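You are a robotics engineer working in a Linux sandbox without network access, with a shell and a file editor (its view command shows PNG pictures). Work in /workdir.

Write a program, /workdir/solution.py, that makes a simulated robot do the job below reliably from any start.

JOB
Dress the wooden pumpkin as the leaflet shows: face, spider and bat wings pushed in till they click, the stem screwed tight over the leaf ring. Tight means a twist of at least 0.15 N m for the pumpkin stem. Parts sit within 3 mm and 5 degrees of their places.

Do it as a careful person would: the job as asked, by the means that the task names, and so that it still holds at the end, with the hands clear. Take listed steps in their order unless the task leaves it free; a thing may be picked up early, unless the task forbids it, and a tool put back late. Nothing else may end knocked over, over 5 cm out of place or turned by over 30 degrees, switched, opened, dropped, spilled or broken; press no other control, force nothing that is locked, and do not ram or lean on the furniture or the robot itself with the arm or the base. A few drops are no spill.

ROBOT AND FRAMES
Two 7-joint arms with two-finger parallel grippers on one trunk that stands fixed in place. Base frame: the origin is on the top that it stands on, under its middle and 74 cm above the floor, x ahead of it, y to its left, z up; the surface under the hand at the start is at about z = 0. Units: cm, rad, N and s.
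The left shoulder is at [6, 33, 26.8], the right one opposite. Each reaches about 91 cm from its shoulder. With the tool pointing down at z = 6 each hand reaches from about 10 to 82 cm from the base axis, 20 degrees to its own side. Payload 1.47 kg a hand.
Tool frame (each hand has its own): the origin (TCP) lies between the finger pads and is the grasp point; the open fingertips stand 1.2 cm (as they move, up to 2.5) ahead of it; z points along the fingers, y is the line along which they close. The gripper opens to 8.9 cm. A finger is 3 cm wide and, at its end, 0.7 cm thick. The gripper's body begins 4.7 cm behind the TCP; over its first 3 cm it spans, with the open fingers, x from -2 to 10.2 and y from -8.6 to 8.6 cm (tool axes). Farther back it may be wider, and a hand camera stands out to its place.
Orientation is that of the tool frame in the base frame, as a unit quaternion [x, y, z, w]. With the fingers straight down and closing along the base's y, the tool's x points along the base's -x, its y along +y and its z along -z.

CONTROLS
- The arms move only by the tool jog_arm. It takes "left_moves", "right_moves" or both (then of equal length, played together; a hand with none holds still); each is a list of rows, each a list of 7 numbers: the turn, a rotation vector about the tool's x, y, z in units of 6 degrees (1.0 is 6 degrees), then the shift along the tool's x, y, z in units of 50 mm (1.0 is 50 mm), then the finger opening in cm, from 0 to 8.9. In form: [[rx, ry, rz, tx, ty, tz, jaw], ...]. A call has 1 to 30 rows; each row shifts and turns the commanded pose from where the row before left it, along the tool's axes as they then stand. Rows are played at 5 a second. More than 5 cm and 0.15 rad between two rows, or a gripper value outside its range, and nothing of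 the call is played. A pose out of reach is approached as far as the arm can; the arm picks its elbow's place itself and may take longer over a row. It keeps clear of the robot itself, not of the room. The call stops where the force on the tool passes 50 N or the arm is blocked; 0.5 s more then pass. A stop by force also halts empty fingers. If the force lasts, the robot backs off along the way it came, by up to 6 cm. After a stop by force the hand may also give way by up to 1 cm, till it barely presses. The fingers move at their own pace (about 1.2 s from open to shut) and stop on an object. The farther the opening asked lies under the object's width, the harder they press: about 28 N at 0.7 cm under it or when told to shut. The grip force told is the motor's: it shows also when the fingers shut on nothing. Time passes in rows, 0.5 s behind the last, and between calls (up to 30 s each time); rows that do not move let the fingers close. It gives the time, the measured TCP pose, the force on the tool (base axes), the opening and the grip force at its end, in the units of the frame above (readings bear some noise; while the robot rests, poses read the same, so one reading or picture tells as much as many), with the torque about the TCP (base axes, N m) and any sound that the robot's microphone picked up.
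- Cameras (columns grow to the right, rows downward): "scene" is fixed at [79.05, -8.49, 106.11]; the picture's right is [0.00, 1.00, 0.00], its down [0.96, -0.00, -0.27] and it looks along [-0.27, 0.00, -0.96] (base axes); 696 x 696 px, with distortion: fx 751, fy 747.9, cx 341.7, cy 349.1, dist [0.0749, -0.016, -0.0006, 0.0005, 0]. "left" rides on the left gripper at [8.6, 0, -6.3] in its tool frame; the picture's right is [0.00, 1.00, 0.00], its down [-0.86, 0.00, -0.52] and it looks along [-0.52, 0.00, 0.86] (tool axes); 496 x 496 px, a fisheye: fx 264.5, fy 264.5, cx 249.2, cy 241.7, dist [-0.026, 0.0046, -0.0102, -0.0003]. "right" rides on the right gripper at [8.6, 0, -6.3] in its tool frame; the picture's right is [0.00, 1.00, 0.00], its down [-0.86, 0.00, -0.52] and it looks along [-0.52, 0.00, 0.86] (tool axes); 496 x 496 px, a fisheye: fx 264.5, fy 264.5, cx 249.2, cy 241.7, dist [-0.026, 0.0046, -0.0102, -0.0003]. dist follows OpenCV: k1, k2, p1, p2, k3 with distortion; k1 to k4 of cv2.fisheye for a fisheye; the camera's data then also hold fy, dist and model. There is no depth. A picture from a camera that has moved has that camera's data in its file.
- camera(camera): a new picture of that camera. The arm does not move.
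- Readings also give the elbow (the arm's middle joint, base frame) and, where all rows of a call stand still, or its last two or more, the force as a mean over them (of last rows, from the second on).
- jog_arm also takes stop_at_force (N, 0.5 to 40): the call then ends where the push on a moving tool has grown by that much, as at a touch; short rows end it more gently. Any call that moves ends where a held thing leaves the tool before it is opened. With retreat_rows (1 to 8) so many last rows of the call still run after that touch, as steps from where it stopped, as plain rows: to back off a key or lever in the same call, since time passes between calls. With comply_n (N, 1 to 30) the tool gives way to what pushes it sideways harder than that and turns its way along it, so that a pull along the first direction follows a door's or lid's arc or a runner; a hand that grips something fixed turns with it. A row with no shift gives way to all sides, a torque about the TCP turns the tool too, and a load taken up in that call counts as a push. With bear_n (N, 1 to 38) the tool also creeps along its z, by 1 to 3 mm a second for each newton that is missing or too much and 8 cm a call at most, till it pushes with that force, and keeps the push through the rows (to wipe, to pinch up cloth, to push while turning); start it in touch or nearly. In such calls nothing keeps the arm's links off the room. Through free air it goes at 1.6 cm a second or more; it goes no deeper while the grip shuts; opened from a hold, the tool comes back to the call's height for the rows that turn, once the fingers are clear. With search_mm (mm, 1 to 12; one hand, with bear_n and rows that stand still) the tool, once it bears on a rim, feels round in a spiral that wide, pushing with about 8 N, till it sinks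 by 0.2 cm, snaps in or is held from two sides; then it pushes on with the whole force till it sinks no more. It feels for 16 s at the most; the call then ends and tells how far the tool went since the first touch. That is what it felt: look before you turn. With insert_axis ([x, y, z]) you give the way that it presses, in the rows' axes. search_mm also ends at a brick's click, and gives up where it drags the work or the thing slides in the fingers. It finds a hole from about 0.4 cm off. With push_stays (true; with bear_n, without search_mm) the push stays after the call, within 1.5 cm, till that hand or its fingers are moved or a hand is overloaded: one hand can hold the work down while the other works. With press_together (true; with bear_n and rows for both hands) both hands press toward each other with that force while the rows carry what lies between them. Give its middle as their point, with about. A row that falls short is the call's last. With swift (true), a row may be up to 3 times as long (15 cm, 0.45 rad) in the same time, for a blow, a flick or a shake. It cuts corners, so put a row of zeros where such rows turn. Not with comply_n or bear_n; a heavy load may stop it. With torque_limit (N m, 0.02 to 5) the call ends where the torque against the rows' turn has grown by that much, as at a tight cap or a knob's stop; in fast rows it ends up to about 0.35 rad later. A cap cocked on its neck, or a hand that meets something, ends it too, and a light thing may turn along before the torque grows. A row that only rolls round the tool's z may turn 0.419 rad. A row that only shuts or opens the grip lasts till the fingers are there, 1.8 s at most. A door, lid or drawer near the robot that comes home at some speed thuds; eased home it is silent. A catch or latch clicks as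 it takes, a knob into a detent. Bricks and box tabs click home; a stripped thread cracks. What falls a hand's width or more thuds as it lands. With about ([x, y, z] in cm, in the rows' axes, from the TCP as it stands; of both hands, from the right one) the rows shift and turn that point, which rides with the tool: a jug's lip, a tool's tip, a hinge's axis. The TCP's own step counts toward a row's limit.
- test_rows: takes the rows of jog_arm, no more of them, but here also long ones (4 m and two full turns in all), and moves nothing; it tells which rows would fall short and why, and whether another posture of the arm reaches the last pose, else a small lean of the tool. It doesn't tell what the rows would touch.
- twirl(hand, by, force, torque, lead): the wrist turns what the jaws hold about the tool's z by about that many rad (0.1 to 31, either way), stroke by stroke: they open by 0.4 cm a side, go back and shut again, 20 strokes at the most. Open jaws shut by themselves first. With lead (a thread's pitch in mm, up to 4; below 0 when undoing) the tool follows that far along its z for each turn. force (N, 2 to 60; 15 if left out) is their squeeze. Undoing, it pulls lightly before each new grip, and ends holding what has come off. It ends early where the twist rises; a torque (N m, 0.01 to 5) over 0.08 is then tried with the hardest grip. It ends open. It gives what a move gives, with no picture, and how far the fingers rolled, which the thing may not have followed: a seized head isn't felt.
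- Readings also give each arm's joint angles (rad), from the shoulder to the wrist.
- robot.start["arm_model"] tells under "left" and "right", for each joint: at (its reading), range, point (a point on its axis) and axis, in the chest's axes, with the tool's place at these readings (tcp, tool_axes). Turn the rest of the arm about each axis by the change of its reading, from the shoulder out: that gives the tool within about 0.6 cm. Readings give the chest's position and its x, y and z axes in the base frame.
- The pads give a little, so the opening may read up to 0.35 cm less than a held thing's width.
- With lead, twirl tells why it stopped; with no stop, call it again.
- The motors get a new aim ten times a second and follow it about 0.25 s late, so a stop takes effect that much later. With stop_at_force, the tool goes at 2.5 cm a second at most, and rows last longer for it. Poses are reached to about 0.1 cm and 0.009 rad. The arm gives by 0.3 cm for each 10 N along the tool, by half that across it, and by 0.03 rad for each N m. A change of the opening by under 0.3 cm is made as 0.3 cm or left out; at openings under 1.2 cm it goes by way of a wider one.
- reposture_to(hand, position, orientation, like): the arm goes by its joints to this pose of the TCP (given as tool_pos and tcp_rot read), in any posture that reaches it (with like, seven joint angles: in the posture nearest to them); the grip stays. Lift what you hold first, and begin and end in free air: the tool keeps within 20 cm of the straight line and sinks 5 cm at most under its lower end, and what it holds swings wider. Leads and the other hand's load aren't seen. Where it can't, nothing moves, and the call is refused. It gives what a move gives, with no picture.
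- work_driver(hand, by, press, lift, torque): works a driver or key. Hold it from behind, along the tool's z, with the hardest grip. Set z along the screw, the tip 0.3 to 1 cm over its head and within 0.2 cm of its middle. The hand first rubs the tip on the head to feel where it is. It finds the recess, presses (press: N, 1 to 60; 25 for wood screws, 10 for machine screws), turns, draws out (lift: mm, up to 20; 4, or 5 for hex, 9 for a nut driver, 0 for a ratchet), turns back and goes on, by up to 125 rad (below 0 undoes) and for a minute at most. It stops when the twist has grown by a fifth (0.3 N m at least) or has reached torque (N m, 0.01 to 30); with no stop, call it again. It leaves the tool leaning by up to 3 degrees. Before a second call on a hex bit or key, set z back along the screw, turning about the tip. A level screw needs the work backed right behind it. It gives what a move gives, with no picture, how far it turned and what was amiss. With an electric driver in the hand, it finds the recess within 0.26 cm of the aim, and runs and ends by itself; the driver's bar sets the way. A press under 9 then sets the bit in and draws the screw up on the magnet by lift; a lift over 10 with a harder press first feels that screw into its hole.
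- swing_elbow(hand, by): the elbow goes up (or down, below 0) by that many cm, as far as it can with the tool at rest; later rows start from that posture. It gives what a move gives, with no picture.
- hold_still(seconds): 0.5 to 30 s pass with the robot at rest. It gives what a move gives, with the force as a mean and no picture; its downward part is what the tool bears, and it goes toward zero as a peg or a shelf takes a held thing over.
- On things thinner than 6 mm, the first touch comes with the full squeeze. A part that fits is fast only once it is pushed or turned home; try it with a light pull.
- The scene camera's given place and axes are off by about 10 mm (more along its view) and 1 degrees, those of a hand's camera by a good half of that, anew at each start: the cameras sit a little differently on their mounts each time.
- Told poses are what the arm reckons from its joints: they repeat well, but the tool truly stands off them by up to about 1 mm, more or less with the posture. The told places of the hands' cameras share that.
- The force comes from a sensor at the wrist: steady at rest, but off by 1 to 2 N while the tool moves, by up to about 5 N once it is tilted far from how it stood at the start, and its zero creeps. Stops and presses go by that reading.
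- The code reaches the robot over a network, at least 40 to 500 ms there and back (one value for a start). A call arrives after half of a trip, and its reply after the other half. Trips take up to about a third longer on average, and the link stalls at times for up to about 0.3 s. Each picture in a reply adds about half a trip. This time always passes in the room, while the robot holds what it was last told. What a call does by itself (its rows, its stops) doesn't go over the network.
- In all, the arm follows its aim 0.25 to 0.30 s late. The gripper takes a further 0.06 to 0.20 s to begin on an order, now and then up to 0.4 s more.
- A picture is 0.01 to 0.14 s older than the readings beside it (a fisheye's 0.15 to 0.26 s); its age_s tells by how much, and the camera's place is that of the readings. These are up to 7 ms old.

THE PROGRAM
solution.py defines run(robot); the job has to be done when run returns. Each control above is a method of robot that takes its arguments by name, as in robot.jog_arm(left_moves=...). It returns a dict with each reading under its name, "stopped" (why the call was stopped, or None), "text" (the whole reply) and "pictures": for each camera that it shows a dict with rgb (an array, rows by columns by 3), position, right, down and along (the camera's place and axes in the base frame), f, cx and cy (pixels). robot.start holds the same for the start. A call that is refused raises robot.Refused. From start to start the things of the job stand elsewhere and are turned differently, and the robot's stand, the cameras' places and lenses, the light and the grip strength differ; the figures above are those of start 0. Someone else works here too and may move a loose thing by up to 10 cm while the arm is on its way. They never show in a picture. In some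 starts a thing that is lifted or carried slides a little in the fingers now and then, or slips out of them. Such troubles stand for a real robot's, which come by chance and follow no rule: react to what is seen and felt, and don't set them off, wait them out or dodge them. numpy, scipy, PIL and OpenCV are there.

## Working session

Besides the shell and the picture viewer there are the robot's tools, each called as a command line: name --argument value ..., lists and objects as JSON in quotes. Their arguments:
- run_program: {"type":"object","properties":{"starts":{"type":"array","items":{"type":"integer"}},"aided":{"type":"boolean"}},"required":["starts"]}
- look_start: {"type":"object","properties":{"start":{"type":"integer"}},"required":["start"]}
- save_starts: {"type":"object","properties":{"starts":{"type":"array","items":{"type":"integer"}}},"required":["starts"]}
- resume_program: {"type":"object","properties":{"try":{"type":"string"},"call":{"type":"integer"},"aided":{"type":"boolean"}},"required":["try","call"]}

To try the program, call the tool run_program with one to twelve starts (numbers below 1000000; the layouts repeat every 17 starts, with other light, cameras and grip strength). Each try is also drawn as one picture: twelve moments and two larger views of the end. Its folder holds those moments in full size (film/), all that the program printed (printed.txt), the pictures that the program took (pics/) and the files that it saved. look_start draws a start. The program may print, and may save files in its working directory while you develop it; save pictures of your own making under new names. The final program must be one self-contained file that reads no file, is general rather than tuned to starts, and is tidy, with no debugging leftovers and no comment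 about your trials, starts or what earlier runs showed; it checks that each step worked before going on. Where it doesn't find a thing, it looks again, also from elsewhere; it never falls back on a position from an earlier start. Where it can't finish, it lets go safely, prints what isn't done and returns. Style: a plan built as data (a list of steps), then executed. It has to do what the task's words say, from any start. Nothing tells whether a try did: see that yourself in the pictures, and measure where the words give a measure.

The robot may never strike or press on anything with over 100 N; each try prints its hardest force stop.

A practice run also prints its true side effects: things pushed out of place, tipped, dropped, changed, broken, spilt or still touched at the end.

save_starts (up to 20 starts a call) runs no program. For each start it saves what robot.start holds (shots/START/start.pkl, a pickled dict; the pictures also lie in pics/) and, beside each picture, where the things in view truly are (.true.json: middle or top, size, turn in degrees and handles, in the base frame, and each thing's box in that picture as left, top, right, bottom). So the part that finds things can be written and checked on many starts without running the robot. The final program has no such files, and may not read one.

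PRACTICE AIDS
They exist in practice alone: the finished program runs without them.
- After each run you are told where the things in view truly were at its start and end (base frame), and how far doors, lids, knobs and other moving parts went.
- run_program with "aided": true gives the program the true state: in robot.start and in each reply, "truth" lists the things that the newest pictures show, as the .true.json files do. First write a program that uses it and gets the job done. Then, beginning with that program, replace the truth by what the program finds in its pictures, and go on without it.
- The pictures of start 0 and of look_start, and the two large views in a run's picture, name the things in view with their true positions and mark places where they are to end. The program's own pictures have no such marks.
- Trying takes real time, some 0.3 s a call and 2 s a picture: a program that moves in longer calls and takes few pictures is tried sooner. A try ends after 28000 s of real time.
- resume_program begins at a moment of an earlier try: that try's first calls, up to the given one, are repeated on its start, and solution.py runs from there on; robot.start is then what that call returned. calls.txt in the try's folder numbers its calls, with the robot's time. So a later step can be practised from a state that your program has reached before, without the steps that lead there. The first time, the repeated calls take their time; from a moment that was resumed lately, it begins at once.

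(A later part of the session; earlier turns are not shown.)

```bash
cd /workdir/dev; cat m25_toy.py m30_view.py
```

```text
# ---------------------------------------------------------------- the toy
# A part's frame lies under its head on the peg's axis: z points out of the pumpkin and y upward on it.

PEG_LENGTH, CROWN, STUD_TOP, RING_HEIGHT, STEM_HEIGHT, BOARD_TOP = 1.6, 12.2, 14.2, 0.9, 3.6, 2.2


def socket(azimuth, elevation, radius, height, aside=0.0):
    """A hole's frame in the pumpkin's, whose face looks along -y."""
    azimuth, elevation = np.radians([azimuth, elevation])
    normal = heading(azimuth) * np.cos(elevation) + Z * np.sin(elevation)
    return pose(frame(normal, np.cross(Z, normal)), heading(azimuth) * radius + Z * height) @ shift(X * aside)


FACE = socket(-90, 32, 5.6, 7.52)
HOLES = {
    "nose": (FACE, oblong(0.546, 0.546)),
    "mouth": (FACE @ shift((0, -2.725, 0)), oblong(0.948, 0.374)),
    "left eye": (FACE @ shift((2.9, 2.475, 0)), disc(0.54)),
    "right eye": (FACE @ shift((-2.9, 2.475, 0)), disc(0.54)),
    "spider": (socket(42.3, 51.6, 5.83, 10.72), disc(0.54)),
    "left wing": (socket(0, 25, 7.85, 8.3, -0.42), oblong(0.45, 0.66)),
    "right wing": (socket(180, 25, 7.85, 8.3, 0.42), oblong(0.45, 0.66)),
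}
SEATS = {**{name: seat for name, (seat, _) in HOLES.items()},
         "leaf ring": shift(CROWN * Z), "stem": shift((CROWN + RING_HEIGHT) * Z)}


def pumpkin_shape():
    body = lathe([(8.6 * np.cos(a), 6.1 + 6.8 * np.sin(a)) for a in np.linspace(-1.12, 1.12, 9)], 20)
    for seat in [shift(CROWN * Z)] + [seat for seat, _ in HOLES.values()]:
        body -= np.maximum((body - seat[:3, 3]) @ seat[:3, 2], 0)[:, None] * seat[:3, 2]
    holes = [(HOLE, apply(seat, prism(rim, -0.005, 0.01))) for seat, rim in HOLES.values()]
    return Shape([(ORANGE, body), (PEG, prism(disc(0.495), CROWN - 0.1, STUD_TOP))] + holes)


def pegged(rim, *head):
    return Shape([(PEG, prism(rim, -PEG_LENGTH, 0.02)), *head], 0.1)


def mouth_shape():
    xs = np.linspace(-2.8, 2.8, 7)
    cuts = [[(x, 0.6 + 0.55 * (x / 2.8) ** 2), (x, -1.13 + 1.25 * (x / 2.8) ** 2)] for x in xs]
    lips = [(DARK, prism(a + b, 0, 1.35)) for a, b in zip(cuts, cuts[1:])]
    teeth = [(WHITE, box((0.45 * s, 1.35 * s), (-0.22, 0.58), (1.3, 1.39))) for s in (-1, 1)]
    return pegged(oblong(0.9, 0.35), *lips, *teeth)


def wing_shape():
    rim = np.array([(1.05, 0), (1.8, 2.0), (2.7, 3.55), (2.2, 5.25), (0.35, 7.0), (-0.1, 5.75), (-1.25, 5.3),
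                    (-1.0, 4.1), (-1.9, 3.0), (-1.2, 2.1), (-1.5, 0.95), (-1.05, 0)])
    plates = [(0, 1, 9, 10, 11), (1, 2, 3, 7, 8, 9), (2, 3, 5, 6, 7), (2, 3, 4, 5), (0, 1, 7, 9)]
    return pegged(oblong(0.4, 0.6), *[(PURPLE, np.roll(prism(rim[list(p)], -0.6, 0.6), 1, axis=1)) for p in plates])


def ring_shape():
    angles = np.linspace(-np.pi / 6, np.pi / 6, 7)
    leaves = [[(0, 0)] + [(2.5 + 0.37 * np.cos(6 * a)) * heading(a + k * np.pi / 3)[:2] for a in angles] for k in range(6)]
    return Shape([(GREEN, prism(rim, 0, RING_HEIGHT)) for rim in leaves + [disc(2.1)]]
                 + [(DARK, prism(disc(0.55), -0.01, RING_HEIGHT + 0.01))])


SHAPES = {
    "pumpkin": pumpkin_shape(),
    "nose": pegged(oblong(0.5, 0.5), (DARK, prism([(-1.15, -0.9), (1.15, -0.9), (-0.38, 0.9), (0.38, 0.9)], 0, 1.4))),
    "mouth": mouth_shape(),
    "eye": pegged(disc(0.5), (WHITE, prism(disc(1.33), 0, 1.38)), (DARK, prism(disc(0.65), 1.3, 1.4))),
    "spider": pegged(disc(0.5), (DARK, lathe([(1.3, 0), (1.3, 1.2), (0.7, 1.9)], 16))),
    "wing": wing_shape(),
    "ring": ring_shape(),
    "stem": Shape([(BROWN, lathe([(1.35, 0), (1.35, STEM_HEIGHT)], 8, np.pi / 8))]),
}
# ---------------------------------------------------------------- pictures


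def ramp(value, zero, one):
    return np.clip((value - zero) / (one - zero), 0.0, 1.0)


def likeness(material, colour):
    """How well colours (scaled so that the table's green is 1) match a material, from 0 to 1."""
    red, green, blue = np.moveaxis(colour + 0.04, -1, 0)
    warm, cold = np.log(red / green), np.log(blue / green)
    if material == DARK:
        black = ramp(red - blue, 0.27, 0.13) * ramp(green, 0.5, 0.35)
        grey = ramp(cold - warm, -0.42, -0.22) * ramp(green, 1.1, 0.7)
        return np.maximum(black, grey) * ramp(cold, 0.4, 0.2) * ramp(green - red, 0.12, 0.05)
    if material in (WHITE, PAPER):
        return ramp(cold - warm, -0.58, -0.34) * ramp(green, 0.4, 0.7) * ramp(np.abs(warm - 0.08), 0.24, 0.14)
    if material in (PEG, WOOD):
        return ramp(cold - warm, -0.25, -0.5) * ramp(red - blue, 0.08, 0.2) * ramp(np.abs(warm - 0.28), 0.33, 0.2)
    if material == ORANGE:
        return ramp(warm, 0.38, 0.55) * ramp(cold, 0.0, -0.3) * ramp(red, 0.3, 0.5)
    if material == HOLE:
        return np.maximum(ramp(warm, 0.45, 0.25), ramp(red, 0.55, 0.35))
    if material == PURPLE:
        return ramp(cold, -0.1, 0.25) * ramp(warm, 0.1, 0.25)
    if material == GREEN:
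        return ramp(warm, 0.1, -0.15) * ramp(cold, -0.2, -0.45)
    if material == BROWN:
        return ramp(warm - 0.25 * green, 0.22, 0.36) * ramp(cold, -0.2, -0.5) * ramp(red, 1.35, 1.1)
    return np.ones_like(red)


class View:
    """One picture, with the lens and the place of the camera that took it."""

    def __init__(self, picture):
        self.rgb = np.asarray(picture["rgb"])
        self.focal = np.array([picture["f"], picture.get("fy", picture["f"])])
        self.centre = np.array([picture["cx"], picture["cy"]])
        self.dist = np.r_[np.asarray(picture.get("dist", []), float), np.zeros(5)][:5]
        self.fisheye = picture.get("model") == "fisheye"
        self.told = pose(frame(picture["along"], picture["right"]), picture["position"])
        self.place = self.told
        self.covers = []
        self.slack = 0.03

    @property
    def eye(self):
        return self.place[:3, 3]

    def bend(self, theta):
        t2, k = theta * theta, self.dist
        return theta * (1 + t2 * (k[0] + t2 * (k[1] + t2 * (k[2] + t2 * k[3]))))

    def local_pixels(self, p):
        if self.fisheye:
            r = np.maximum(np.hypot(p[..., 0], p[..., 1]), 1e-9)
            theta = np.arctan2(r, p[..., 2])
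            edge = np.minimum(theta, 1.3)
            flat = p[..., :2] * ((self.bend(edge) + theta - edge) / r)[..., None]
        else:
            x, y = np.moveaxis(np.clip(p[..., :2] / np.maximum(p[..., 2:], 1e-6), -1.2, 1.2), -1, 0)
            k1, k2, p1, p2, k3 = self.dist
            r2 = x * x + y * y
            gain = 1 + r2 * (k1 + r2 * (k2 + r2 * k3))
            flat = np.stack([x * gain + 2 * p1 * x * y + p2 * (r2 + 2 * x * x),
                             y * gain + p1 * (r2 + 2 * y * y) + 2 * p2 * x * y], -1)
        return flat * self.focal + self.centre

    def pixels(self, points):
        return self.local_pixels((points - self.eye) @ self.place[:3, :3])

    def local_rays(self, pixels):
        pixels = np.asarray(pixels, float)
        flat = (pixels - self.centre) / self.focal
        if self.fisheye:
            r = np.maximum(np.linalg.norm(flat, axis=-1, keepdims=True), 1e-9)
            table = np.linspace(0, 1.3, 600)
            theta = np.interp(r, self.bend(table), table)
            return np.concatenate([flat / r * np.sin(theta), np.cos(theta)], -1)
        ray = np.concatenate([flat, np.ones_like(flat[..., :1])], -1)
        for _ in range(6):
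            ray[..., :2] += (pixels - self.local_pixels(ray)) / self.focal
        return unit(ray)

    def rays(self, pixels):
        return self.local_rays(pixels) @ self.place[:3, :3].T

    def on_level(self, pixels, height):
        rays = self.rays(pixels)
        return self.eye + rays * (height - self.eye[2]) / np.minimum(rays[..., 2:], -1e-3)

    def frames(self, pixels, border=4):
        inside = ((pixels > border) & (pixels < np.array(self.rgb.shape[1::-1]) - 1 - border)).all(-1)
        if self.fisheye:
            inside &= np.linalg.norm(pixels - self.centre, axis=-1) < self.focal[0] - border
        return inside

    def shows(self, points, covers=()):
        """Which points lie in the picture with nothing in front of them."""
        seen = self.frames(self.pixels(points))
        to = points[seen] - self.eye
        depth = first_hit([*self.covers, *covers], self.eye, unit(to))[0]
        seen[seen] = depth > np.linalg.norm(to, axis=1) - 0.3
        return seen

    def colours(self):
        """The picture with the light's strength and cast taken out, going by the table's wood."""
        image = cv2.GaussianBlur(self.rgb.astype(np.float32), (0, 0), 0.6)
        pixels = self.pixels(box(np.arange(25, 70, 1.5), np.arange(-55, 55, 1.5), [0]))
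        pixels = pixels[self.frames(pixels)].astype(int)
        dots = np.vstack([image[pixels[:, 1], pixels[:, 0]], image[::24, ::24].reshape(-1, 3)]) + 1
        warm, cold = np.log(dots[:, 0] / dots[:, 1]), np.log(dots[:, 2] / dots[:, 1])
        wooden = (np.abs(warm - 0.27) < 0.2) & (cold < -0.25) & (cold > -1.0) & (dots[:, 1] > 40)
        if wooden.sum() < 20:
            return image / 110
        cast = np.clip(np.median((warm + 0.35 * cold)[wooden]) - 0.085, -0.12, 0.12)
        return image / (np.median(dots[wooden, 1]) * np.exp([cast, 0, -cast / 2])).astype(np.float32)

    def colour_at(self, pixels):
        flat = pixels.reshape(-1, pixels.shape[-2], 2).astype(np.float32)
        found = cv2.remap(self.colours, flat, None, cv2.INTER_LINEAR, borderMode=cv2.BORDER_REPLICATE)
        return found.reshape(*pixels.shape[:-1], 3)


def first_hit(solids, eye, rays):
    """Depth and material of what each ray meets first among (shape, pose) pairs."""
    depth, material = np.full(len(rays), np.inf), np.full(len(rays), AIR)
    for shape, T in solids:
        d, m = shape.cast((eye - T[:3, 3]) @ T[:3, :3], rays @ T[:3, :3])
        material = np.where(d < depth, m, material)
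        depth = np.minimum(d, depth)
    return depth, material


# ---------------------------------------------------------------- fitting outlines

Outline = collections.namedtuple("Outline", "points outward inner outer weight")
Fit = collections.namedtuple("Fit", "pose support length doubt")


def outline(shape, T, view, covers=(), skip=()):
    """The visible borders between materials of a placed shape, in the shape's own axes."""
    points, along, n1, n2, inner, length = shape.edges
    eye = apply(inv(T), view.eye)
    to = points - eye
    keep = ((to * n1).sum(1) * (to * n2).sum(1) < 0) & ~np.isin(inner, (UNKNOWN, *skip))
    keep[keep] = view.frames(view.pixels(apply(T, points[keep])), 8)
    points, inner, depth = points[keep], inner[keep], np.linalg.norm(to[keep], axis=1)
    rays = unit(to[keep])
    across = np.cross(rays, along[keep])
    outward = unit(across) * np.sign((across * (n1 + n2)[keep]).sum(1, keepdims=True))
    weight = length[keep] * np.linalg.norm(across, axis=1) / depth * view.focal[0]
    probes = unit(np.vstack([rays + outward * k / view.focal[0] for k in (0.02, 2.0, -2.0)]))
    own_depth, own = (a.reshape(3, -1) for a in shape.cast(eye, probes))
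    far_depth, far = (a.reshape(3, -1) for a in first_hit([*view.covers, *covers], view.eye, probes @ T[:3, :3].T))
    hidden = (own_depth[0] < depth - 0.05) | (far_depth < depth - 0.25).any(0)
    outer = np.where(own[:2] == AIR, far[:2], own[:2])
    keep = ~hidden & (own[2] == inner) & (outer[0] == outer[1]) & (outer[1] != inner) & (outer[1] != UNKNOWN)
    return Outline(points[keep], outward[keep], inner[keep], outer[1][keep], weight[keep])


def find_edges(line, T, view, reach):
    """Seek each border point across its border: normal, pixel found, how far off, and trust."""
    at = view.pixels(apply(T, line.points))
    normal = unit(view.pixels(apply(T, line.points + 0.01 * line.outward)) - at)
    steps = np.arange(-reach - 3, reach + 3.1, 0.5)
    colour = view.colour_at(at[:, None] + steps[:, None] * normal[:, None])
    inside, outside = np.ones(colour.shape[:2]), np.ones(colour.shape[:2])
    for inner, outer in set(zip(line.inner, line.outer)):
        rows = (line.inner == inner) & (line.outer == outer)
        inside[rows] = likeness(inner, colour[rows])
        if outer not in (AIR, WOOD, PEG):
            outside[rows] = likeness(outer, colour[rows])
        elif inner not in (PEG, WOOD):
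            outside[rows] = 1 - inside[rows]
    tone = np.sqrt(colour + 0.25)
    contrast = np.linalg.norm(tone[:, 8:-4] - tone[:, 4:-8], axis=2)
    slope = np.linalg.norm(colour[:, 7:-5] - colour[:, 5:-7], axis=2)
    before, after = (ndimage.uniform_filter1d(a, 3, axis=1) for a in (inside, outside))
    quality = contrast / (contrast + 0.1) * (0.15 + before[:, 2:-10] * after[:, 10:-2]) / 1.15
    peak = (slope[:, 1:-1] >= slope[:, :-2]) & (slope[:, 1:-1] > slope[:, 2:])
    offsets = steps[6:-6]
    best = 1 + (peak * quality[:, 1:-1] * np.exp(-0.7 * (offsets[1:-1] / reach) ** 2)).argmax(1)
    rows = np.arange(len(best))
    a, b, c = (slope[rows, best + k] for k in (-1, 0, 1))
    off = offsets[best] + 0.5 * np.clip((c - a) / np.maximum(2 * (2 * b - a - c), 1e-9), -0.5, 0.5)
    return normal, at + normal * off[:, None], off, ramp(quality[rows, best], 0.08, 0.4) * peak[rows, best - 1]


def fit_outline(shape, guess, views, spread, axes=None, covers=(), skip=(), reaches=(8, 5, 3, 2), centre=None):
    """Move a shape until its borders lie on the pictures' edges.

    spread holds how far it may shift along and turn about the given axes (the base's by default).
    """
    anchor = pose(axes, apply(guess, shape.middle if centre is None else centre))
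    rest = inv(anchor) @ guess
    scale = np.r_[spread, np.repeat([view.slack for view in views], 3)]
    x, T = np.zeros(len(scale)), guess
    information = np.eye(len(x))
    support = length = 0.0
    for reach in reaches:
        found = []
        for i, view in enumerate(views):
            placed = shift((x * scale)[6 + 3 * i:9 + 3 * i]) @ T
            line = outline(shape, placed, view, covers, skip)
            if len(line.points):
                found.append((i, line, *find_edges(line, placed, view, reach)))
        if not found:
            return Fit(guess, 0.0, 0.0, np.array(spread))

        def misses(x):
            step = x * scale
            moved = nudge(anchor, step[:6]) @ rest
            return np.concatenate([
                ((views[i].pixels(apply(moved, line.points) + step[6 + 3 * i:9 + 3 * i]) - pixel) * normal).sum(1)
                for i, line, normal, pixel, _, _ in found])

        lengths = np.concatenate([f[1].weight for f in found])
        trust = np.concatenate([f[5] for f in found])
        start, miss = x, misses(x)
        J = np.column_stack([(misses(x + 1e-3 * e) - miss) / 1e-3 for e in np.eye(len(x))])
        for tolerance in np.geomspace(reach, max(0.7, reach / 4), 5):
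            weight = lengths * trust / (1 + ((miss + J @ (x - start)) / tolerance) ** 2) ** 2
            information = J.T @ (J * weight[:, None]) + np.eye(len(x))
            x = start - np.linalg.solve(information, J.T @ (weight * miss) + start)
        T = nudge(anchor, (x * scale)[:6]) @ rest
        length = lengths.sum()
        support = (lengths * trust * np.exp(-0.5 * ((miss + J @ (x - start)) / 0.9) ** 2)).sum() / length
    return Fit(T, support, length, np.sqrt(np.diag(np.linalg.inv(information)))[:6] * scale[:6])
```

```bash
cd /workdir/dev; cat m40_arm.py m50_rig.py
```

```text
# ---------------------------------------------------------------- arms and hands

WIDE = 8.8
MOUNT = pose(frame([-0.5172, 0.0, 0.8559], Y), (8.6, 0.0, -6.3))
PAD = 1.5


def fingertip(opening):
    """How far the fingertips stand ahead of the TCP."""
    return np.sqrt(5.5 ** 2 - (opening / 2 - 0.9) ** 2) - 3.0


@functools.lru_cache(maxsize=None)
def gripper_in_steps(millimetres):
    h, tip = millimetres / 20, fingertip(millimetres / 10)
    out = min(h + 5.1, 8.7)
    finger = [box((-1.55, 1.55), (h, h + 0.68), (tip - 4.0, tip)),
              box((-0.85, 0.85), (h, h + 1.3), (tip - 4.3, tip - 1.05)),
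              np.vstack([box((-1.4, 1.4), (h + 0.2, h + 1.9), (tip - 3.7,)), box((-1.4, 1.4), (0.5, 4.0), (-7.0,)),
                         box((-0.8, 0.8), (out,), (-3.5 - 0.4 * h, -7.2)), box((-0.8, 0.8), (5.0,), (-8.6,))])]
    body = [np.vstack([box((-2.1, 2.1), (-4.3, 4.3), (-4.6,)), box((-2.2, 2.2), (-5.1, 5.1), (-5.5, -11.0)),
                       lathe([(4.0, -12.0), (4.0, -18.0)], 8)]),
            box((-5.6, -2.5), (-1.7, 1.7), (-11.6, -7.9)),
            apply(MOUNT, box((-1.7, 1.7), (-1.7, 1.7), (-2.9, -1.0))),
            np.vstack([box((3.5,), (-0.6, 0.6), (-12.6, -11.2)), box((9.0,), (-0.6, 0.6), (-9.6, -8.4))])]
    mirrored = [piece * (1, -1, 1) for piece in finger]
    return Shape([(UNKNOWN, piece) for piece in finger + mirrored + body], 0.25)


def gripper(opening):
    return gripper_in_steps(int(round(10 * max(opening, 0.0))))


def hand_balls(opening):
    """Balls (x, y, z, radius) that cover a hand, in its tool frame."""
    h, tip = opening / 2, fingertip(opening)
    half = [(x, h + 0.55, tip - back, 1.15) for x in (-0.85, 0.85) for back in (0.6, 1.9, 3.2)]
    half += [(0, h + 1.6, tip - 5.2, 1.9), (0, min(h + 3.3, 6.8), -5.2 - 0.25 * h, 2.2),
             (0, 3.0, -6.8, 3.0), (0, 0.8, -6.8, 3.0), (0, 1.7, -11.0, 4.1)]
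    middle = [(0, 0, -15.5, 5.0), (-4.0, 0, -9.8, 2.8), (9.4, 0, -7.6, 2.6), (6.3, 0, -10.3, 1.8)]
    return np.vstack([half, np.array(half) * (1, -1, 1, 1), middle])


class Arm:
    """Kinematics and bulk of one arm. All methods work on batches of postures."""

    # Balls round the links of the upright arm: link, x and z from the shoulder, radius.
    BULK = [(1, 0, 0, 9), (1, 0, 9, 7.5), (1, 0, 17, 6), (2, 2, 24, 7), (2, 5.3, 29.3, 9), (3, 0, 35, 8),
            (3, -2.5, 42, 6), (3, -2.5, 48, 5.5), (4, -2.5, 53, 6.5), (4, -2.5, 58, 8), (4, -2.5, 63.5, 8.5),
            (5, -9, 64, 6), (5, -10.1, 68.5, 5)]
    SEEDS = [(0, 0.2, swivel, 1.8, roll, bend, 0) for swivel in (0, -0.8, 0.8)
             for roll, bend in ((0, 1.0), (-1.5, 1.2), (1.5, 1.2), (0, -0.8))]

    def __init__(self, model, chest):
        self.at = np.array(model["at"])
        self.low, self.high = np.array(model["range"]).T
        self.low[3] = 0.45
        self.points = apply(chest, model["point"])
        self.axes = unit(np.array(model["axis"]) @ chest[:3, :3].T)
        self.tool = chest @ pose(frame(model["tool_axes"][2], model["tool_axes"][0]), model["tcp"])
        self.skew = np.cross(np.eye(3), self.axes[:, None, :])
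        self.shoulder = self.points[0]
        straight = self.links(np.zeros(7))[0]
        self.owners = [link for link, *_ in self.BULK]
        self.centres = np.array([apply(inv(straight[k]), self.shoulder + (x, 0, z)) for k, x, z, _ in self.BULK])
        self.radii = np.array([radius for *_, radius in self.BULK], float)

    def links(self, q):
        """How each link is displaced from the model's posture."""
        d = (np.atleast_2d(q) - self.at)[:, :, None, None]
        R = np.eye(3) + np.sin(d) * self.skew + (1 - np.cos(d)) * (self.skew @ self.skew)
        A = np.zeros(R.shape[:2] + (4, 4))
        A[..., :3, :3] = R
        A[..., :3, 3] = self.points - np.einsum("njab,jb->nja", R, self.points)
        A[..., 3, 3] = 1
        for j in range(1, 7):
            A[:, j] = A[:, j - 1] @ A[:, j]
        return A

    def forward(self, q):
        return self.links(q)[:, 6] @ self.tool

    def balls(self, q, hand):
        """Centres and radii of the links' balls followed by the given ones of the hand."""
        A = self.links(q)[:, self.owners + [6] * len(hand)]
        centres = np.vstack([self.centres, apply(self.tool, hand[:, :3])])
        return np.einsum("njab,jb->nja", A[..., :3, :3], centres) + A[..., :3, 3], np.r_[self.radii, hand[:, 3]]

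    def strain(self, q):
        """How awkward postures are, and the slope of that."""
        squeeze = np.maximum(0, 0.6 - (self.high - q)) - np.maximum(0, 0.6 - (q - self.low))
        ease = np.array([0.05, 0.2, 0.5, 0, 0.05, 0, 0])
        flipped = np.minimum(q - 0.3, 0) * np.eye(7)[5]
        return (4 * squeeze ** 2 + ease * q ** 2 + flipped ** 2).sum(-1), 8 * squeeze + 2 * ease * q + 2 * flipped

    def solve(self, goals, q, rounds, relax=0.0, wrapping=False):
        """Postures near q that reach the goals, and whether they do."""
        for _ in range(rounds):
            A = self.links(q)
            T = A[:, 6] @ self.tool
            axes = np.einsum("njab,jb->nja", A[..., :3, :3], self.axes)
            points = np.einsum("njab,jb->nja", A[..., :3, :3], self.points) + A[..., :3, 3]
            Jt = np.concatenate([np.cross(axes, T[:, None, :3, 3] - points) / 30, axes], 2)
            J = Jt.transpose(0, 2, 1)
            miss = np.c_[(goals[..., :3, 3] - T[:, :3, 3]) / 30,
                         turn_vector(goals[..., :3, :3] @ T[:, :3, :3].transpose(0, 2, 1))]
            drift = -relax * self.strain(q)[1][..., None]
            step = (drift + Jt @ np.linalg.solve(J @ Jt + 1e-3 * np.eye(6), miss[..., None] - J @ drift))[..., 0]
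            q = q + step * np.minimum(1, 0.6 / np.maximum(np.abs(step).max(1, keepdims=True), 1e-9))
            if wrapping:
                q = np.c_[np.clip(q, self.low + 0.1, self.high - 0.1)[:, :6], wrap(q[:, 6])]
            else:
                q = np.clip(q, self.low + 0.1, self.high - 0.1)
        return q, np.linalg.norm(miss, axis=1) < 3e-3

    def reach(self, goals, near):
        """Many postures for each of the goals: the goal's number and the posture."""
        seeds = np.tile(np.vstack([self.SEEDS, near]), (len(goals), 1, 1))
        wrists = goals[:, :3, 3] - 24 * goals[:, :3, 2] - self.shoulder
        seeds[:, :-1, 0] = np.arctan2(wrists[:, 1:2], wrists[:, :1]) * np.sign(self.axes[0, 2]) - seeds[:, :-1, 2]
        which = np.repeat(np.arange(len(goals)), seeds.shape[1])
        q = self.solve(goals[which], seeds.reshape(-1, 7), 8, wrapping=True)[0]
        q = self.solve(goals[which], q, 10, relax=0.15)[0]
        q, good = self.solve(goals[which], q, 5)
        return which[good], q[good]
# ---------------------------------------------------------------- the robot in its room

PICTURE_AGE = 0.35


class Setback(Exception):
    """A step did not work out; it may be tried again."""


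class Thing:
    """Something on the table. While held or fitted, its pose is relative to its carrier."""

    def __init__(self, kind, shape, place):
        self.kind, self.shape, self.pose = kind, shape, place
        self.carrier = None


class Rig:
    """Moves the robot, keeping it clear of the things that it knows of."""

    def __init__(self, robot):
        self.robot = robot
        self.reading = robot.start
        chest = pose(np.array(robot.start["chest axes"]).T, robot.start["chest position"])
        self.arms = {hand: Arm(robot.start["arm_model"][hand], chest) for hand in HANDS}
        self.jaw = dict.fromkeys(HANDS, WIDE)
        self.mount = dict.fromkeys(HANDS, MOUNT)
        self.sightings = {hand: [] for hand in HANDS}
        self.things = []
        self.settled = True
        self.random = np.random.default_rng(0)
        posts = [(0, 0, 6.0, 120)] + [(*arm.shoulder[:2], 7.0, 18) for arm in self.arms.values()]
        self.stand = Shape([(UNKNOWN, lathe([(r, 0), (r, top)], 8) + (x, y, 0)) for x, y, r, top in posts], 2)

    # -- readings

    def call(self, name, **arguments):
        self.reading = getattr(self.robot, name)(**arguments)
        self.settled = False
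        return self.reading

    def told_tool(self, hand):
        R = Rotation.from_quat(self.reading[f"{hand}_tcp_rot"]).as_matrix()
        return pose(R, self.reading[f"{hand}_tool_pos"])

    def tool(self, hand):
        """The tool's pose, with the readings' offset from the hand camera's place taken out."""
        T = self.told_tool(hand)
        if not self.sightings[hand]:
            return T
        told, seen = np.array(self.sightings[hand][-20:]).transpose(1, 0, 2, 3)
        if np.allclose(T[:3, :3], told[-1, :3, :3], atol=0.003) and gap(T, told[-1])[0] < 0.025:
            return seen[-1]
        lean = turn_vector(seen[:, :3, :3] @ told[:, :3, :3].transpose(0, 2, 1)).mean(0)
        return pose(turn(lean) @ T[:3, :3], T[:3, 3] + (seen - told)[:, :3, 3].mean(0))

    def joints(self, hand):
        return np.array(self.reading[f"{hand}_joint angles"])

    def opening(self, hand):
        return self.reading[f"{hand}_grip_width"]

    def force(self, hand):
        return np.array(self.reading.get(f"{hand}_mean force", self.reading[f"{hand}_contact_force"]))

    def picture(self, camera):
        if not self.settled:
            time.sleep(PICTURE_AGE)
            self.settled = True
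        view = View(self.robot.camera(camera=camera)["pictures"][camera])
        if camera in HANDS:
            view.tool = view.told @ inv(MOUNT)
            view.place = view.tool @ self.mount[camera]
            view.opening = self.opening(camera)
            self.sightings[camera].append((self.told_tool(camera), view.tool))
        view.covers = [(gripper(self.opening(hand)), self.tool(hand)) for hand in HANDS]
        return view

    # -- what is where

    def place_of(self, thing):
        if thing.carrier is None:
            return thing.pose
        return (self.tool(thing.carrier) if thing.carrier in HANDS else self.place_of(thing.carrier)) @ thing.pose

    def pass_to(self, thing, carrier):
        place = self.place_of(thing)
        thing.carrier, thing.pose = carrier, np.eye(4)
        thing.pose = inv(self.place_of(thing)) @ place

    def load(self, hand):
        return next((thing for thing in self.things if thing.carrier == hand), None)

    def solids(self, *but):
        return [(thing.shape, self.place_of(thing)) for thing in self.things if thing not in but]

    def bulk(self, hand, opening=None):
        balls = hand_balls(self.opening(hand) if opening is None else opening)
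        load = self.load(hand)
        if load is None:
            return balls
        cells = np.unique(np.round(load.shape.skin / 1.2), axis=0) * 1.2
        return np.vstack([balls, np.c_[apply(load.pose, cells), np.full(len(cells), 0.6)]])

    def hand_room(self, hand, tools):
        """How far a hand and its load would stay from the things, at each of the tool poses."""
        balls = self.bulk(hand)
        return room_round(self.solids(self.load(hand)), carry(tools, balls[:, :3]), balls[:, 3]).min(-1)

    def room(self, hand, q, balls, partner=None):
        """How far an arm in the postures q stays from the things, from itself and from the other arm."""
        centres, radii = self.arms[hand].balls(q, balls)
        solids = [*self.solids(self.load(hand)), (self.stand, np.eye(4))]
        room = room_round(solids, centres[:, 2:], radii[2:]).min(1)
        partner = self.joints(other(hand)) if partner is None else partner
        theirs, sizes = self.arms[other(hand)].balls(partner, self.bulk(other(hand)))
        apart = cdist(centres.reshape(-1, 3), theirs[0]) - sizes
        room = np.minimum(room, (apart.min(1).reshape(len(centres), -1) - radii).min(1))
        inner, outer = slice(0, 8), slice(len(Arm.BULK) - 2, None)
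        own = np.linalg.norm(centres[:, inner, None] - centres[:, None, outer], axis=3)
        return np.minimum(room, (own - radii[inner, None] - radii[outer] + 2.5).min((1, 2)))

    # -- planning

    def postures(self, hand, paths, partner=None):
        """For each list of tool poses: the cost and the best posture from which the arm can follow it."""
        arm, now = self.arms[hand], self.joints(hand)
        paths = np.array(paths)
        costs, best = np.full(len(paths), np.inf), np.zeros((len(paths), 7))
        which, first = arm.reach(paths[:, 0], now)
        if not len(which):
            return costs, best
        q, worst = first, np.zeros(len(which))
        for k in range(paths.shape[1]):
            q, good = arm.solve(paths[which, k], q, 6 if k else 1)
            room = self.room(hand, q, np.zeros((0, 4)), partner)
            worst = np.maximum(worst, np.where(good & (room > 0.5), arm.strain(q)[0] + 0.2 * (3 - room), np.inf))
        worst += 0.08 * np.abs(first - now).max(1)
        for i in np.argsort(-worst):
            costs[which[i]], best[which[i]] = worst[i], first[i]
        return costs, best

    def route(self, hand, goal, shunned):
        """Postures that lead to the goal through free air."""
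        arm, start, balls = self.arms[hand], self.joints(hand), self.bulk(hand)
        ends = np.array([start, goal])
        tools, tight = arm.forward(ends), self.room(hand, ends, balls)
        nodes = [ends]
        for up, back, aside in ((0, 5, 0), (6, 0, 0), (4, 10, 0), (14, 0, 0), (8, 5, 10), (22, 0, 5), (14, 5, 22)):
            raised = shift((0, aside * side_of(hand), up)) @ tools @ shift(-back * Z)
            nodes.append(arm.solve(raised, ends, 8)[0])
        for end in ends:
            nodes += [[np.r_[0, -0.3, 0, 2.0, 0, 1.4, end[6]]], [np.r_[end[0], -0.2, 0, 1.7, 0, 1.5, end[6]]]]
        mix = self.random.uniform(size=(40, 1))
        nodes.append(mix * start + (1 - mix) * goal + self.random.normal((0, -0.3, 0, -0.2, 0, 0.2, 0), 0.3, (40, 7)))
        nodes = np.vstack(nodes)
        nodes[2:] = np.clip(nodes[2:], arm.low + 0.12, arm.high - 0.12)
        nodes = np.vstack([ends, nodes[2:][self.room(hand, nodes[2:], balls) > 2.0]])

        def passable(i, j):
            count = int(np.abs(nodes[j] - nodes[i]) @ (60, 60, 45, 55, 25, 27, 11) / 2.0) + 3
            share = np.linspace(0, 1, count)[:, None]
            q = nodes[i] * (1 - share) + nodes[j] * share
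            tcp = arm.forward(q)[:, :3, 3]
            if tcp[:, 2].min() < tcp[[0, -1], 2].min() - 3 or tcp[:, 0].max() > max(62, *tcp[[0, -1], 0] + 1):
                return False
            if np.linalg.norm(tcp - tcp[0] * (1 - share) - tcp[-1] * share, axis=1).max() > 15:
                return False
            away = np.linalg.norm(tcp[:, None] - tools[:, :3, 3], axis=2)
            return (self.room(hand, q, balls) > np.minimum(1.5, (tight - 0.25 + 0.15 * away).min(1))).all()

        costs = np.abs(nodes[:, None] - nodes).max(2) + 1.2
        costs[0, 1] = costs[1, 0] = 0 if shunned else costs[0, 1]
        costs *= self.random.uniform(1, 1 + shunned, costs.shape)
        checked = set()
        for _ in range(400):
            before = dijkstra(costs, indices=0, return_predecessors=True)[1]
            if before[1] < 0:
                break
            path = [1]
            while path[0]:
                path.insert(0, before[path[0]])
            for leg in zip(path, path[1:]):
                if leg not in checked and not passable(*leg):
                    costs[leg] = costs[leg[::-1]] = 0
                    break
                checked.add(leg)
            else:
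                return nodes[path[1:]]
        raise Setback(f"the {hand} arm finds no free way")

    # -- moving

    def travel(self, hand, goal):
        """Take an arm to a posture."""
        for attempt in range(4):
            try:
                for q in self.route(hand, goal, attempt):
                    T = self.arms[hand].forward(q)[0]
                    turned = Rotation.from_matrix(T[:3, :3]).as_quat().tolist()
                    if self.call("reposture_to", hand=hand, position=T[:3, 3].tolist(), orientation=turned,
                                 like=q.tolist())["stopped"]:
                        raise Setback(f"the {hand} arm was stopped on its way")
                return
            except self.robot.Refused:
                continue
        raise Setback(f"the {hand} arm refuses every way")

    def go(self, hand, paths, penalties=0.0):
        """Go to the beginning of the easiest of several tool paths; tells which one that is."""
        if not len(paths):
            raise Setback(f"the {hand} hand has no room")
        costs, postures = self.postures(hand, paths)
        costs = costs + penalties + np.where(self.room(hand, postures, self.bulk(hand)) > 0.2, 0, np.inf)
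        best = int(np.argmin(costs))
        if not np.isfinite(costs[best]):
            raise Setback(f"the {hand} arm cannot get there")
        self.travel(hand, postures[best])
        return best

    def jog(self, hand, *steps, pace=2.0, spin_pace=0.12, rest=0, **options):
        """Move a tool through steps, each a pose relative to the one before. pace is in cm a row."""
        rows = []
        for step in steps:
            vector = turn_vector(step)
            count = int(np.ceil(max(np.linalg.norm(step[:3, 3]) / pace, np.linalg.norm(vector) / spin_pace, 1e-6)))
            rows += [[*vector / count / np.radians(6), *turn(-vector * i / count) @ step[:3, 3] / count / 5]
                     for i in range(count)]
        rows = [[*map(float, row), float(self.jaw[hand])] for row in rows + [[0] * 6] * rest]
        for first in range(0, len(rows), 30):
            if self.call("jog_arm", **{f"{hand}_moves": rows[first:first + 30]}, **options)["stopped"]:
                break
        return self.reading

    def glide(self, hand, *goals, **options):
        """Move a tool in straight lines through poses."""
        poses = [self.tool(hand), *goals]
        return self.jog(hand, *[inv(a) @ b for a, b in zip(poses, goals)], **options)

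    def set_jaw(self, hand, opening):
        if opening != self.jaw[hand]:
            self.jaw[hand] = opening
            self.jog(hand, rest=1)
        return self.opening(hand)

    def park(self, hand):
        """Bring a hand out of the way of the other."""
        if np.abs(self.joints(hand) - self.parked(hand)).max() > 0.2:
            self.travel(hand, self.parked(hand))

    def parked(self, hand):
        return np.r_[-0.1, -0.35, 0, 2.15, 0, 1.34, np.clip(self.joints(hand)[6], -2, 2)]
```

```bash
cd /workdir/dev; cat devwrap.py truth.py x9.py e14.py t1.py fake.py
```

```text
import pickle, time, os, traceback
np.set_printoptions(precision=2,suppress=True,linewidth=170)
class Logged:
    def __init__(s,robot):
        s.r=robot; s.log=[]; s.start=dict(robot.start); s.Refused=robot.Refused; s.t0=time.time(); s.n0=0; s.truth=robot.start.get('truth')
        if 'arm_model' not in s.start: s.start['arm_model']=pickle.load(open('/workdir/shots/0/start.pkl','rb'))['arm_model']
    def __getattr__(s,name):
        def f(**k):
            t=time.time()
            try: r=getattr(s.r,name)(**k)
            except s.Refused as e:
                dbg('REFUSED',name,e); s.log.append(('refused',k,{},0)); raise
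            s.log.append((name,k,r,time.time()-t))
            if r.get('truth') and name=='camera': s.truth=r['truth']
            extra=[l for l in r['text'].split('\n') if l and not l.startswith(('left_','right_','chest','clock','taken')) and 'allow a turn' not in l]
            if extra: dbg('   <%s>'%name,' | '.join(extra).replace("; the commanded pose now lies on the row's line, as far along as the tool got",''))
            return r
        return f
    def n(s): return s.n0+sum(l[0]!='refused' for l in s.log)
    def save(s):
        pickle.dump([('start',{},s.start,0)]+s.log,open('log.pkl','wb'))
        print('real %.0f s, in calls %.0f s, pictures %d'%(time.time()-s.t0,sum(l[3] for l in s.log),sum(l[0]=='camera' for l in s.log)))
ROBOT=None
def dbg(*a):
    with open('dbg.txt','a') as f: print('[%d]'%(ROBOT.n() if ROBOT else 0),*[('%.2f'%x if isinstance(x,float) else x) for x in a],file=f)
def p6(T): return np.r_[T[:3,3],np.degrees(turn_vector(T))]
KIND={'wooden pumpkin':'pumpkin','pumpkin leaf ring':'ring','pumpkin nose':'nose','pumpkin mouth':'mouth','pumpkin eye':'eye','pumpkin stem':'stem','toy spider':'spider','bat wing':'wing'}
def truth_things(truth):
    out=[]
    for t in truth:
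        if 'size' not in t: continue
        k=KIND.get(t['name']); c=np.array(t['centre']); s=np.array(t['size']); T=upright(c[0],c[1],np.radians(t['yaw']),c[2])
        if k and t['tilt']<5:
            off={'pumpkin':(0,0,7.1),'ring':(0,0,.45),'stem':(0,0,1.8),'wing':(0,.4,2.7),'spider':(0,0,.15)}.get(k,(0,0,-.1))
            out.append(Thing(k,SHAPES[k],T@shift(-np.array(off))))
        elif 'leaflet' in t['name']:
            out.append(Thing('leaflet',Shape([(PAPER,np.vstack([box((-21,21),(-9.65,9.65),(-13.3,)),box((-21,21),(-1,9.65),(13.3,))]))],1),T))
        else: out.append(Thing('x '+t['name'],Shape([(UNKNOWN,box(*[(-a/2,a/2) for a in s]))],1),T))
    return out
def tr(robot,*names):
    r=robot.camera(camera='scene')
    for t in r['truth']:
        if any(n in t['name'] for n in names): dbg('TRUE',t['name'],t['centre'],t['yaw'],t['tilt'],{k:v for k,v in t.items() if k not in('name','centre','yaw','tilt','size','box','foot_top_z')})
    return r['truth']
def st(rig,h,label=''):
    r=rig.reading
    dbg(label,h,'t %.1f'%r['clock'],rig.tool(h)[:3,3],'F',rig.force(h),'M',np.array(r[h+'_moment'])*100,'w',r[h+'_grip_width'],r[h+'_grasp_force'],r['stopped'] or '')
import json,glob
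def grasp(T,depth,w,roll):
    return T@pose(frame(-Z,heading(roll)),Z*(depth+fingertip(w)))
class Ex:
    def __init__(s,robot,n):
        s.robot=robot; s.rig=Rig(robot); T={}
        for f in glob.glob(f'/workdir/shots/{n}/pics/*.true.json'):
            for t in json.load(open(f)).get('things') or []: T[t['name'],tuple(t['centre'])]=t
        s.rig.things=truth_things(T.values()); s.P=s.get('pumpkin')
    def get(s,k,h='left'): return sorted([t for t in s.rig.things if t.kind==k and t.carrier is None],key=lambda t:-side_of(h)*t.pose[1,3])[0]
    def pump(s,cam,*names):
        s.rig.picture(cam)
        for t in s.robot.truth:
            if any(n in t['name'] for n in ('wooden',)+names): dbg('TRUE',t['name'],t['centre'],t['yaw'],t['tilt'],t['foot_top_z'],{k:v for k,v in t.items() if k not in('name','centre','yaw','tilt','size','box','foot_top_z')})
        for t in truth_things(s.robot.truth):
            if t.kind=='pumpkin': s.P.pose=t.pose
    def hold(s,h,yaw,z=14.85,w=3.0):
        rig=s.rig;P=s.P; p=P.pose[:3,3]; d=wrap(np.radians(yaw)-yaw_of(P.pose)); rig.set_jaw(h,w)
        paths=[[downward(p+Z*(z+4),a),downward(p+Z*z,a),downward(p+Z*z,a+d/2),downward(p+Z*z,a+d)] for a in side_of(h)*np.radians([0,15,45,90,135,180])-d]
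        path=paths[rig.go(h,paths)]
        rig.picture(h); rig.glide(h,path[1]); rig.set_jaw(h,0); st(rig,h,'gripped')
        if abs(d)>.2:
            rig.jog(h,shift(-1.0*Z),rest=2); st(rig,h,'lifted'); s.pump(h)
            rig.jog(h,spin(-d*Z),shift(1.1*Z),spin_pace=.12,pace=.5); st(rig,h,'turned')
        rig.jog(h,rest=6,bear_n=25,push_stays=True); st(rig,h,'pressed')
        s.pump(h)
    def leave(s,h,w=4.0):
        s.rig.set_jaw(h,w); s.rig.jog(h,shift(-5*Z)); s.rig.picture(h); s.rig.park(h)
    def take(s,h,N,depth,w,rolls,up=5):
        rig=s.rig; rig.set_jaw(h,w+1.4)
        Gs=[grasp(N.pose,depth,w,np.radians(r)) for r in rolls]; G=Gs[rig.go(h,[[G@shift(-(up+2)*Z),G] for G in Gs])]; rig.picture(h); rig.glide(h,G); rig.set_jaw(h,0); st(rig,h,'gripped'); rig.pass_to(N,h)
        rig.jog(h,shift(-up*Z)); rig.picture(h)
    def push(s,h,N,seat,off=(0,0),rolls=(0,)):
        rig=s.rig
        Ss=[s.P.pose@SEATS[seat]@spin(Z*np.radians(r))@inv(N.pose) for r in rolls]
        S=Ss[rig.go(h,[[S@shift(-6*Z),S] for S in Ss])]; rig.picture(h); rig.glide(h,S@shift((*off,-1.9))); rig.picture(h); rig.picture(other(h)); f0=rig.force(h); st(rig,h,'before')
        def rep(): dbg('   ',rig.reading['clock'],p6(inv(S)@rig.tool(h)),(rig.force(h)-f0)@S[:3,:3],'holder',rig.tool(other(h))[:3,3],rig.force(other(h)))
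        rig.jog(h,shift(2.0*Z),pace=.15,stop_at_force=6); rep()
        if (inv(S)@rig.tool(h))[2,3]<-1: rig.jog(h,rest=10,bear_n=8,search_mm=4); rep()
        for i in range(8):
            if 'snap' in rig.reading['text']: break
            rig.jog(h,shift(.15*Z),rest=2); rep()
        s.pump(h,N.kind); rig.set_jaw(h,rig.opening(h)+1.2); rig.jog(h,shift(-6*Z)); s.pump(h,N.kind)
        N.carrier=s.P; N.pose=SEATS[seat]
def run(robot):
    global ROBOT
    ROBOT=robot=Logged(robot)
    try: main(robot)
    except Exception: dbg(traceback.format_exc())
    finally: robot.save()
SURVEY=[((52,34,24),0,0,WIDE),((50,24,20),130,-25,WIDE),((48,12,27),20,-10,WIDE),((47,20,20),-70,-25,WIDE)]
def look(rig,hand,point,earlier):
    tools=np.array([downward(point+heading(a)*out+Z*up,a) for a in np.radians(np.arange(0,360,30)) for up in (8,11,15,19) for out in (0,4)])
    eyes=(tools@MOUNT)[:,:3,3]; to=unit(eyes-point); far=np.linalg.norm(eyes-point,axis=1)
    free=(rig.hand_room(hand,tools)>1.5)&(first_hit([s for s in rig.solids() if s[0].radius>6],point+.3*Z,to)[0]>far)
    pen=0.08*far+sum(3*ramp(to@unit(v.eye-point),0.65,1) for v in earlier)
    best=[i for i in np.argsort(pen) if free[i]][:20]
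    rig.go(hand,tools[best,None],pen[best]); return rig.picture(hand)
def run(robot):
    global ROBOT
    ROBOT=robot=Logged(robot); rig=Rig(robot); T={}
    try:
        rig.things=[Thing('unknown',Shape([(UNKNOWN,box((10,28),(-34,34),(0,27))),(UNKNOWN,box((10,80),(-70,70),(0,14.5)))],2),np.eye(4))]
        for h in HANDS: rig.park(h)
        rig.picture('scene')
        for h in HANDS:
            s=side_of(h)
            for (x,y,z),yaw,lean,w in SURVEY:
                rig.go(h,[[downward((x,s*y,z),s*np.radians(yaw))@spin(-Y*np.radians(lean))]])
                rig.picture(h); T.update({(t['name'],tuple(t['centre'])):t for t in robot.truth})
            rig.park(h)
        rig.things=truth_things(T.values())
        for h in HANDS:
            rig.set_jaw(h,4.0)
            for t in T.values():
                if t['name'].split()[-1] in ('nose','mouth','eye','spider') and t['centre'][1]*side_of(h)>0:
                    V=[]
                    for i in range(2):
                        try: V.append(look(rig,h,np.array(t['centre']),V))
                        except Setback as e: dbg(t['name'],e)
            if h=='left': rig.park(h)
    except Exception: dbg(traceback.format_exc())
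    finally: robot.save()
import pickle,glob,sys,os,json
for f in sorted(glob.glob('/workdir/dev/m[0-9]*.py'))+['/workdir/dev/truth.py']: exec(compile(open(f).read(),f,'exec'))
from mont import mont
np.set_printoptions(precision=2,suppress=True,linewidth=170)
def dbg(*a): print(*['%.2f'%x if isinstance(x,float) else x for x in a])
def p6(T): return np.r_[T[:3,3],np.degrees(turn_vector(T))]
def log_of(run): return pickle.load(open(glob.glob(f'/workdir/runs/{run}/log.pkl')[0],'rb'))
def load(run,mounts=None):
    out=[];last=None
    for i,(n,k,r,t) in enumerate(log_of(run)):
        if n=='camera':
            c=k['camera']; v=View(r['pictures'][c]); v.cam=c; v.truth=r.get('truth'); v.last=last; v.n=i
            if c!='scene':
                v.tool=v.told@inv(MOUNT); v.opening=last[c+'_grip_width']
                if mounts: v.place=v.tool@mounts[c]
            v.covers=[(gripper(last[h+'_grip_width']),v.tool if h==c else toolT(last,h)) for h in HANDS]
            out.append(v)
        elif 'left_tool_pos' in r: last=r
    return out
def all_truth(V): return list({(t['name'],tuple(t['centre'])):t for v in V for t in v.truth}.values())
def sv(s): return '01[89]_start%d'%s
def ortho(v,T,xr,yr,ppc=40,grid=1.0,gamma=0.6):
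    xs=np.arange(xr[0],xr[1],1/ppc); ys=np.arange(yr[1],yr[0],-1/ppc)
    P=np.stack([*np.meshgrid(xs,ys),np.zeros((len(ys),len(xs)))],-1)
    u=v.pixels(apply(T,P)).astype(np.float32)
    im=cv2.remap(v.rgb,u[...,0],u[...,1],cv2.INTER_CUBIC)
    im=(255*(im/255.)**gamma).astype(np.uint8); o=im.copy()
    for x in np.arange(np.ceil(xr[0]),xr[1],grid):
        c=int(round((x-xr[0])*ppc)); cv2.line(o,(c,0),(c,9999),(255,0,0) if x==0 else (0,255,255),1)
    for y in np.arange(np.ceil(yr[0]),yr[1],grid):
        c=int(round((yr[1]-y)*ppc)); cv2.line(o,(0,c),(9999,c),(255,0,0) if y==0 else (0,255,255),1)
    return cv2.addWeighted(im,.6,o,.4,0)
def toolT(r,h): return pose(Rotation.from_quat(r[h+'_tcp_rot']).as_matrix(),r[h+'_tool_pos'])
def show(v,items,size=300,covers=(),skip=(),half=None,centre=None):
    """items: list of (shape,T)"""
    s,T=items[0]; c=v.pixels(apply(T,s.middle if centre is None else centre))
    if half is None: half=1.25*s.radius/np.linalg.norm(apply(T,s.middle)-v.eye)*v.focal[0]
    k=size/2/half; A=np.array([[k,0,size/2-k*c[0]],[0,k,size/2-k*c[1]]])
    im=cv2.warpAffine((255*(v.rgb/255.)**.7).astype(np.uint8),A,(size,size),flags=cv2.INTER_CUBIC)
    for s,T in items:
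        l=outline(s,T,v,covers,skip)
        if not len(l.points): continue
        n,px,off,tr=find_edges(l,T,v,3)
        for p,t,o in zip(v.pixels(apply(T,l.points)),tr,off):
            q=np.round(A@[*p,1]).astype(int)
            cv2.rectangle(im,tuple(q),tuple(q+[1,0]),(0,255,0) if t>.5 and abs(o)<1 else (255,0,0),-1)
    return im
def tune(build,p0,cases,steps,rounds=3,**kw):
    """cases: list of [views,T,spread]; fits shape parameters"""
    p=np.array(p0,float)
    for it in range(rounds):
        s=build(p); data=[]
        for c in cases:
            f=fit_outline(s,c[1],c[0],c[2],**kw); c[3:]=[f]
            for v in c[0]:
                l=outline(s,f.pose,v,(),kw.get('skip',()))
                if len(l.points): data.append((c,v,f.pose,l,*find_edges(l,f.pose,v,4 if it<rounds-1 else 2)))
        S=[build(p+e*st) for e,st in zip(np.eye(len(p)),steps)]
        rows=[];r=[];w=[]; nv=len(data)
        for k,(c,v,T,l,n,px,off,tr) in enumerate(data):
            at=v.pixels(apply(T,l.points)); J=np.zeros((len(at),len(p)+6*len(cases)+3*nv))
            for j,s2 in enumerate(S):
                l2=outline(s2,T,v,(),kw.get('skip',()))
                if not len(l2.points): continue
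                a2=v.pixels(apply(T,l2.points)); d,i=cKDTree(np.c_[a2,3*l2.outward]).query(np.c_[at,3*l.outward])
                J[:,j]=((a2[i]-at)*n).sum(1)*(d<4)
            A=pose(None,apply(T,s.middle)); ci=[id(x) for x in cases].index(id(c))
            for j in range(6): J[:,len(p)+6*ci+j]=((v.pixels(apply(nudge(A,1e-3*np.eye(6)[j]*c[2][j])@inv(A)@T,l.points))-at)*n).sum(1)/1e-3
            for j in range(3): J[:,len(p)+6*len(cases)+3*k+j]=((v.pixels(apply(T,l.points)+np.eye(3)[j]*v.slack)-at)*n).sum(1)
            rows.append(J); r.append(off); w.append(tr*l.weight)
        J=np.vstack(rows); r=np.concatenate(r); w0=np.concatenate(w); x=np.zeros(J.shape[1])
        P=np.diag(np.r_[np.full(len(p),0.01),np.ones(len(x)-len(p))])
        for tol in (3,2,1,.7,.7):
            w=w0/(1+((r-J@x)/tol)**2)**2; H=J.T@(J*w[:,None])+P; x=np.linalg.solve(H,J.T@(w*r))
        p=p+x[:len(p)]*steps
    print('p',p,'\nsd',np.sqrt(np.diag(np.linalg.inv(H)))[:len(p)]*steps,'med %.2f'%np.median(np.abs(r-J@x)),[round(c[3].support,2) for c in cases])
    return p
"""kinematic stand-in for dry runs: python fake.py START"""
import sys,os,json,glob
exec(open('/workdir/solution.py').read())
class Fake:
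    class Refused(Exception): pass
    def __init__(s,n):
        s.start=pickle.load(open(f'/workdir/shots/{n}/start.pkl','rb'))
        T={}
        for f in glob.glob(f'/workdir/shots/{n}/pics/*.true.json'):
            for t in json.load(open(f)).get('things') or []: T[t['name'],tuple(t['centre'])]=t
        s.start['truth']=list(T.values())
        s.arms=Rig(s).arms; s.q={h:np.array(s.start[h+'_joint angles']) for h in HANDS}; s.w=dict.fromkeys(HANDS,8.8); s.t=0
    def rd(s):
        r={'stopped':None,'text':'','clock':s.t}
        for h in HANDS:
            T=s.arms[h].forward(s.q[h])[0]
            r.update({h+'_tool_pos':T[:3,3],h+'_tcp_rot':Rotation.from_matrix(T[:3,:3]).as_quat(),h+'_joint angles':s.q[h],h+'_grip_width':s.w[h],h+'_contact_force':np.zeros(3),h+'_moment':np.zeros(3),h+'_grasp_force':0})
        return r
    def reposture_to(s,hand,like,**k): s.t+=1.5+np.abs(s.q[hand]-like).max(); s.q[hand]=np.array(like); return s.rd()
    def hold_still(s,**k): s.t+=1.1; return s.rd()
    def twirl(s,**k): return s.rd()
    def jog_arm(s,**k):
        for h in HANDS:
            T=s.arms[h].forward(s.q[h])[0]
            for r in k.get(h+'_moves',[]):
                T=T@pose(turn(np.radians(6)*np.array(r[:3])),5*np.array(r[3:6])); q,ok=s.arms[h].solve(T,s.q[h][None],8); s.q[h]=q[0]; s.w[h]=r[6] or 1.8; s.t+=.2
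                if not ok[0]: dbg('FAKE unreachable')
        s.t+=.7; return s.rd()
    def camera(s,camera):
        p=dict(s.start['pictures'][camera])
        if camera in HANDS:
            T=s.arms[camera].forward(s.q[camera])[0]@MOUNT; p.update(position=T[:3,3],right=T[:3,0],down=T[:3,1],along=T[:3,2])
        return {'pictures':{camera:p},'text':'','truth':s.start['truth']}
if __name__=='__main__':
    os.makedirs('/tmp/fk',exist_ok=True); os.chdir('/tmp/fk'); open('dbg.txt','w')
    run(Fake(int(sys.argv[1]))); print(open('dbg.txt').read()[-int(sys.argv[2]) if sys.argv[2:] else -1500:])
```

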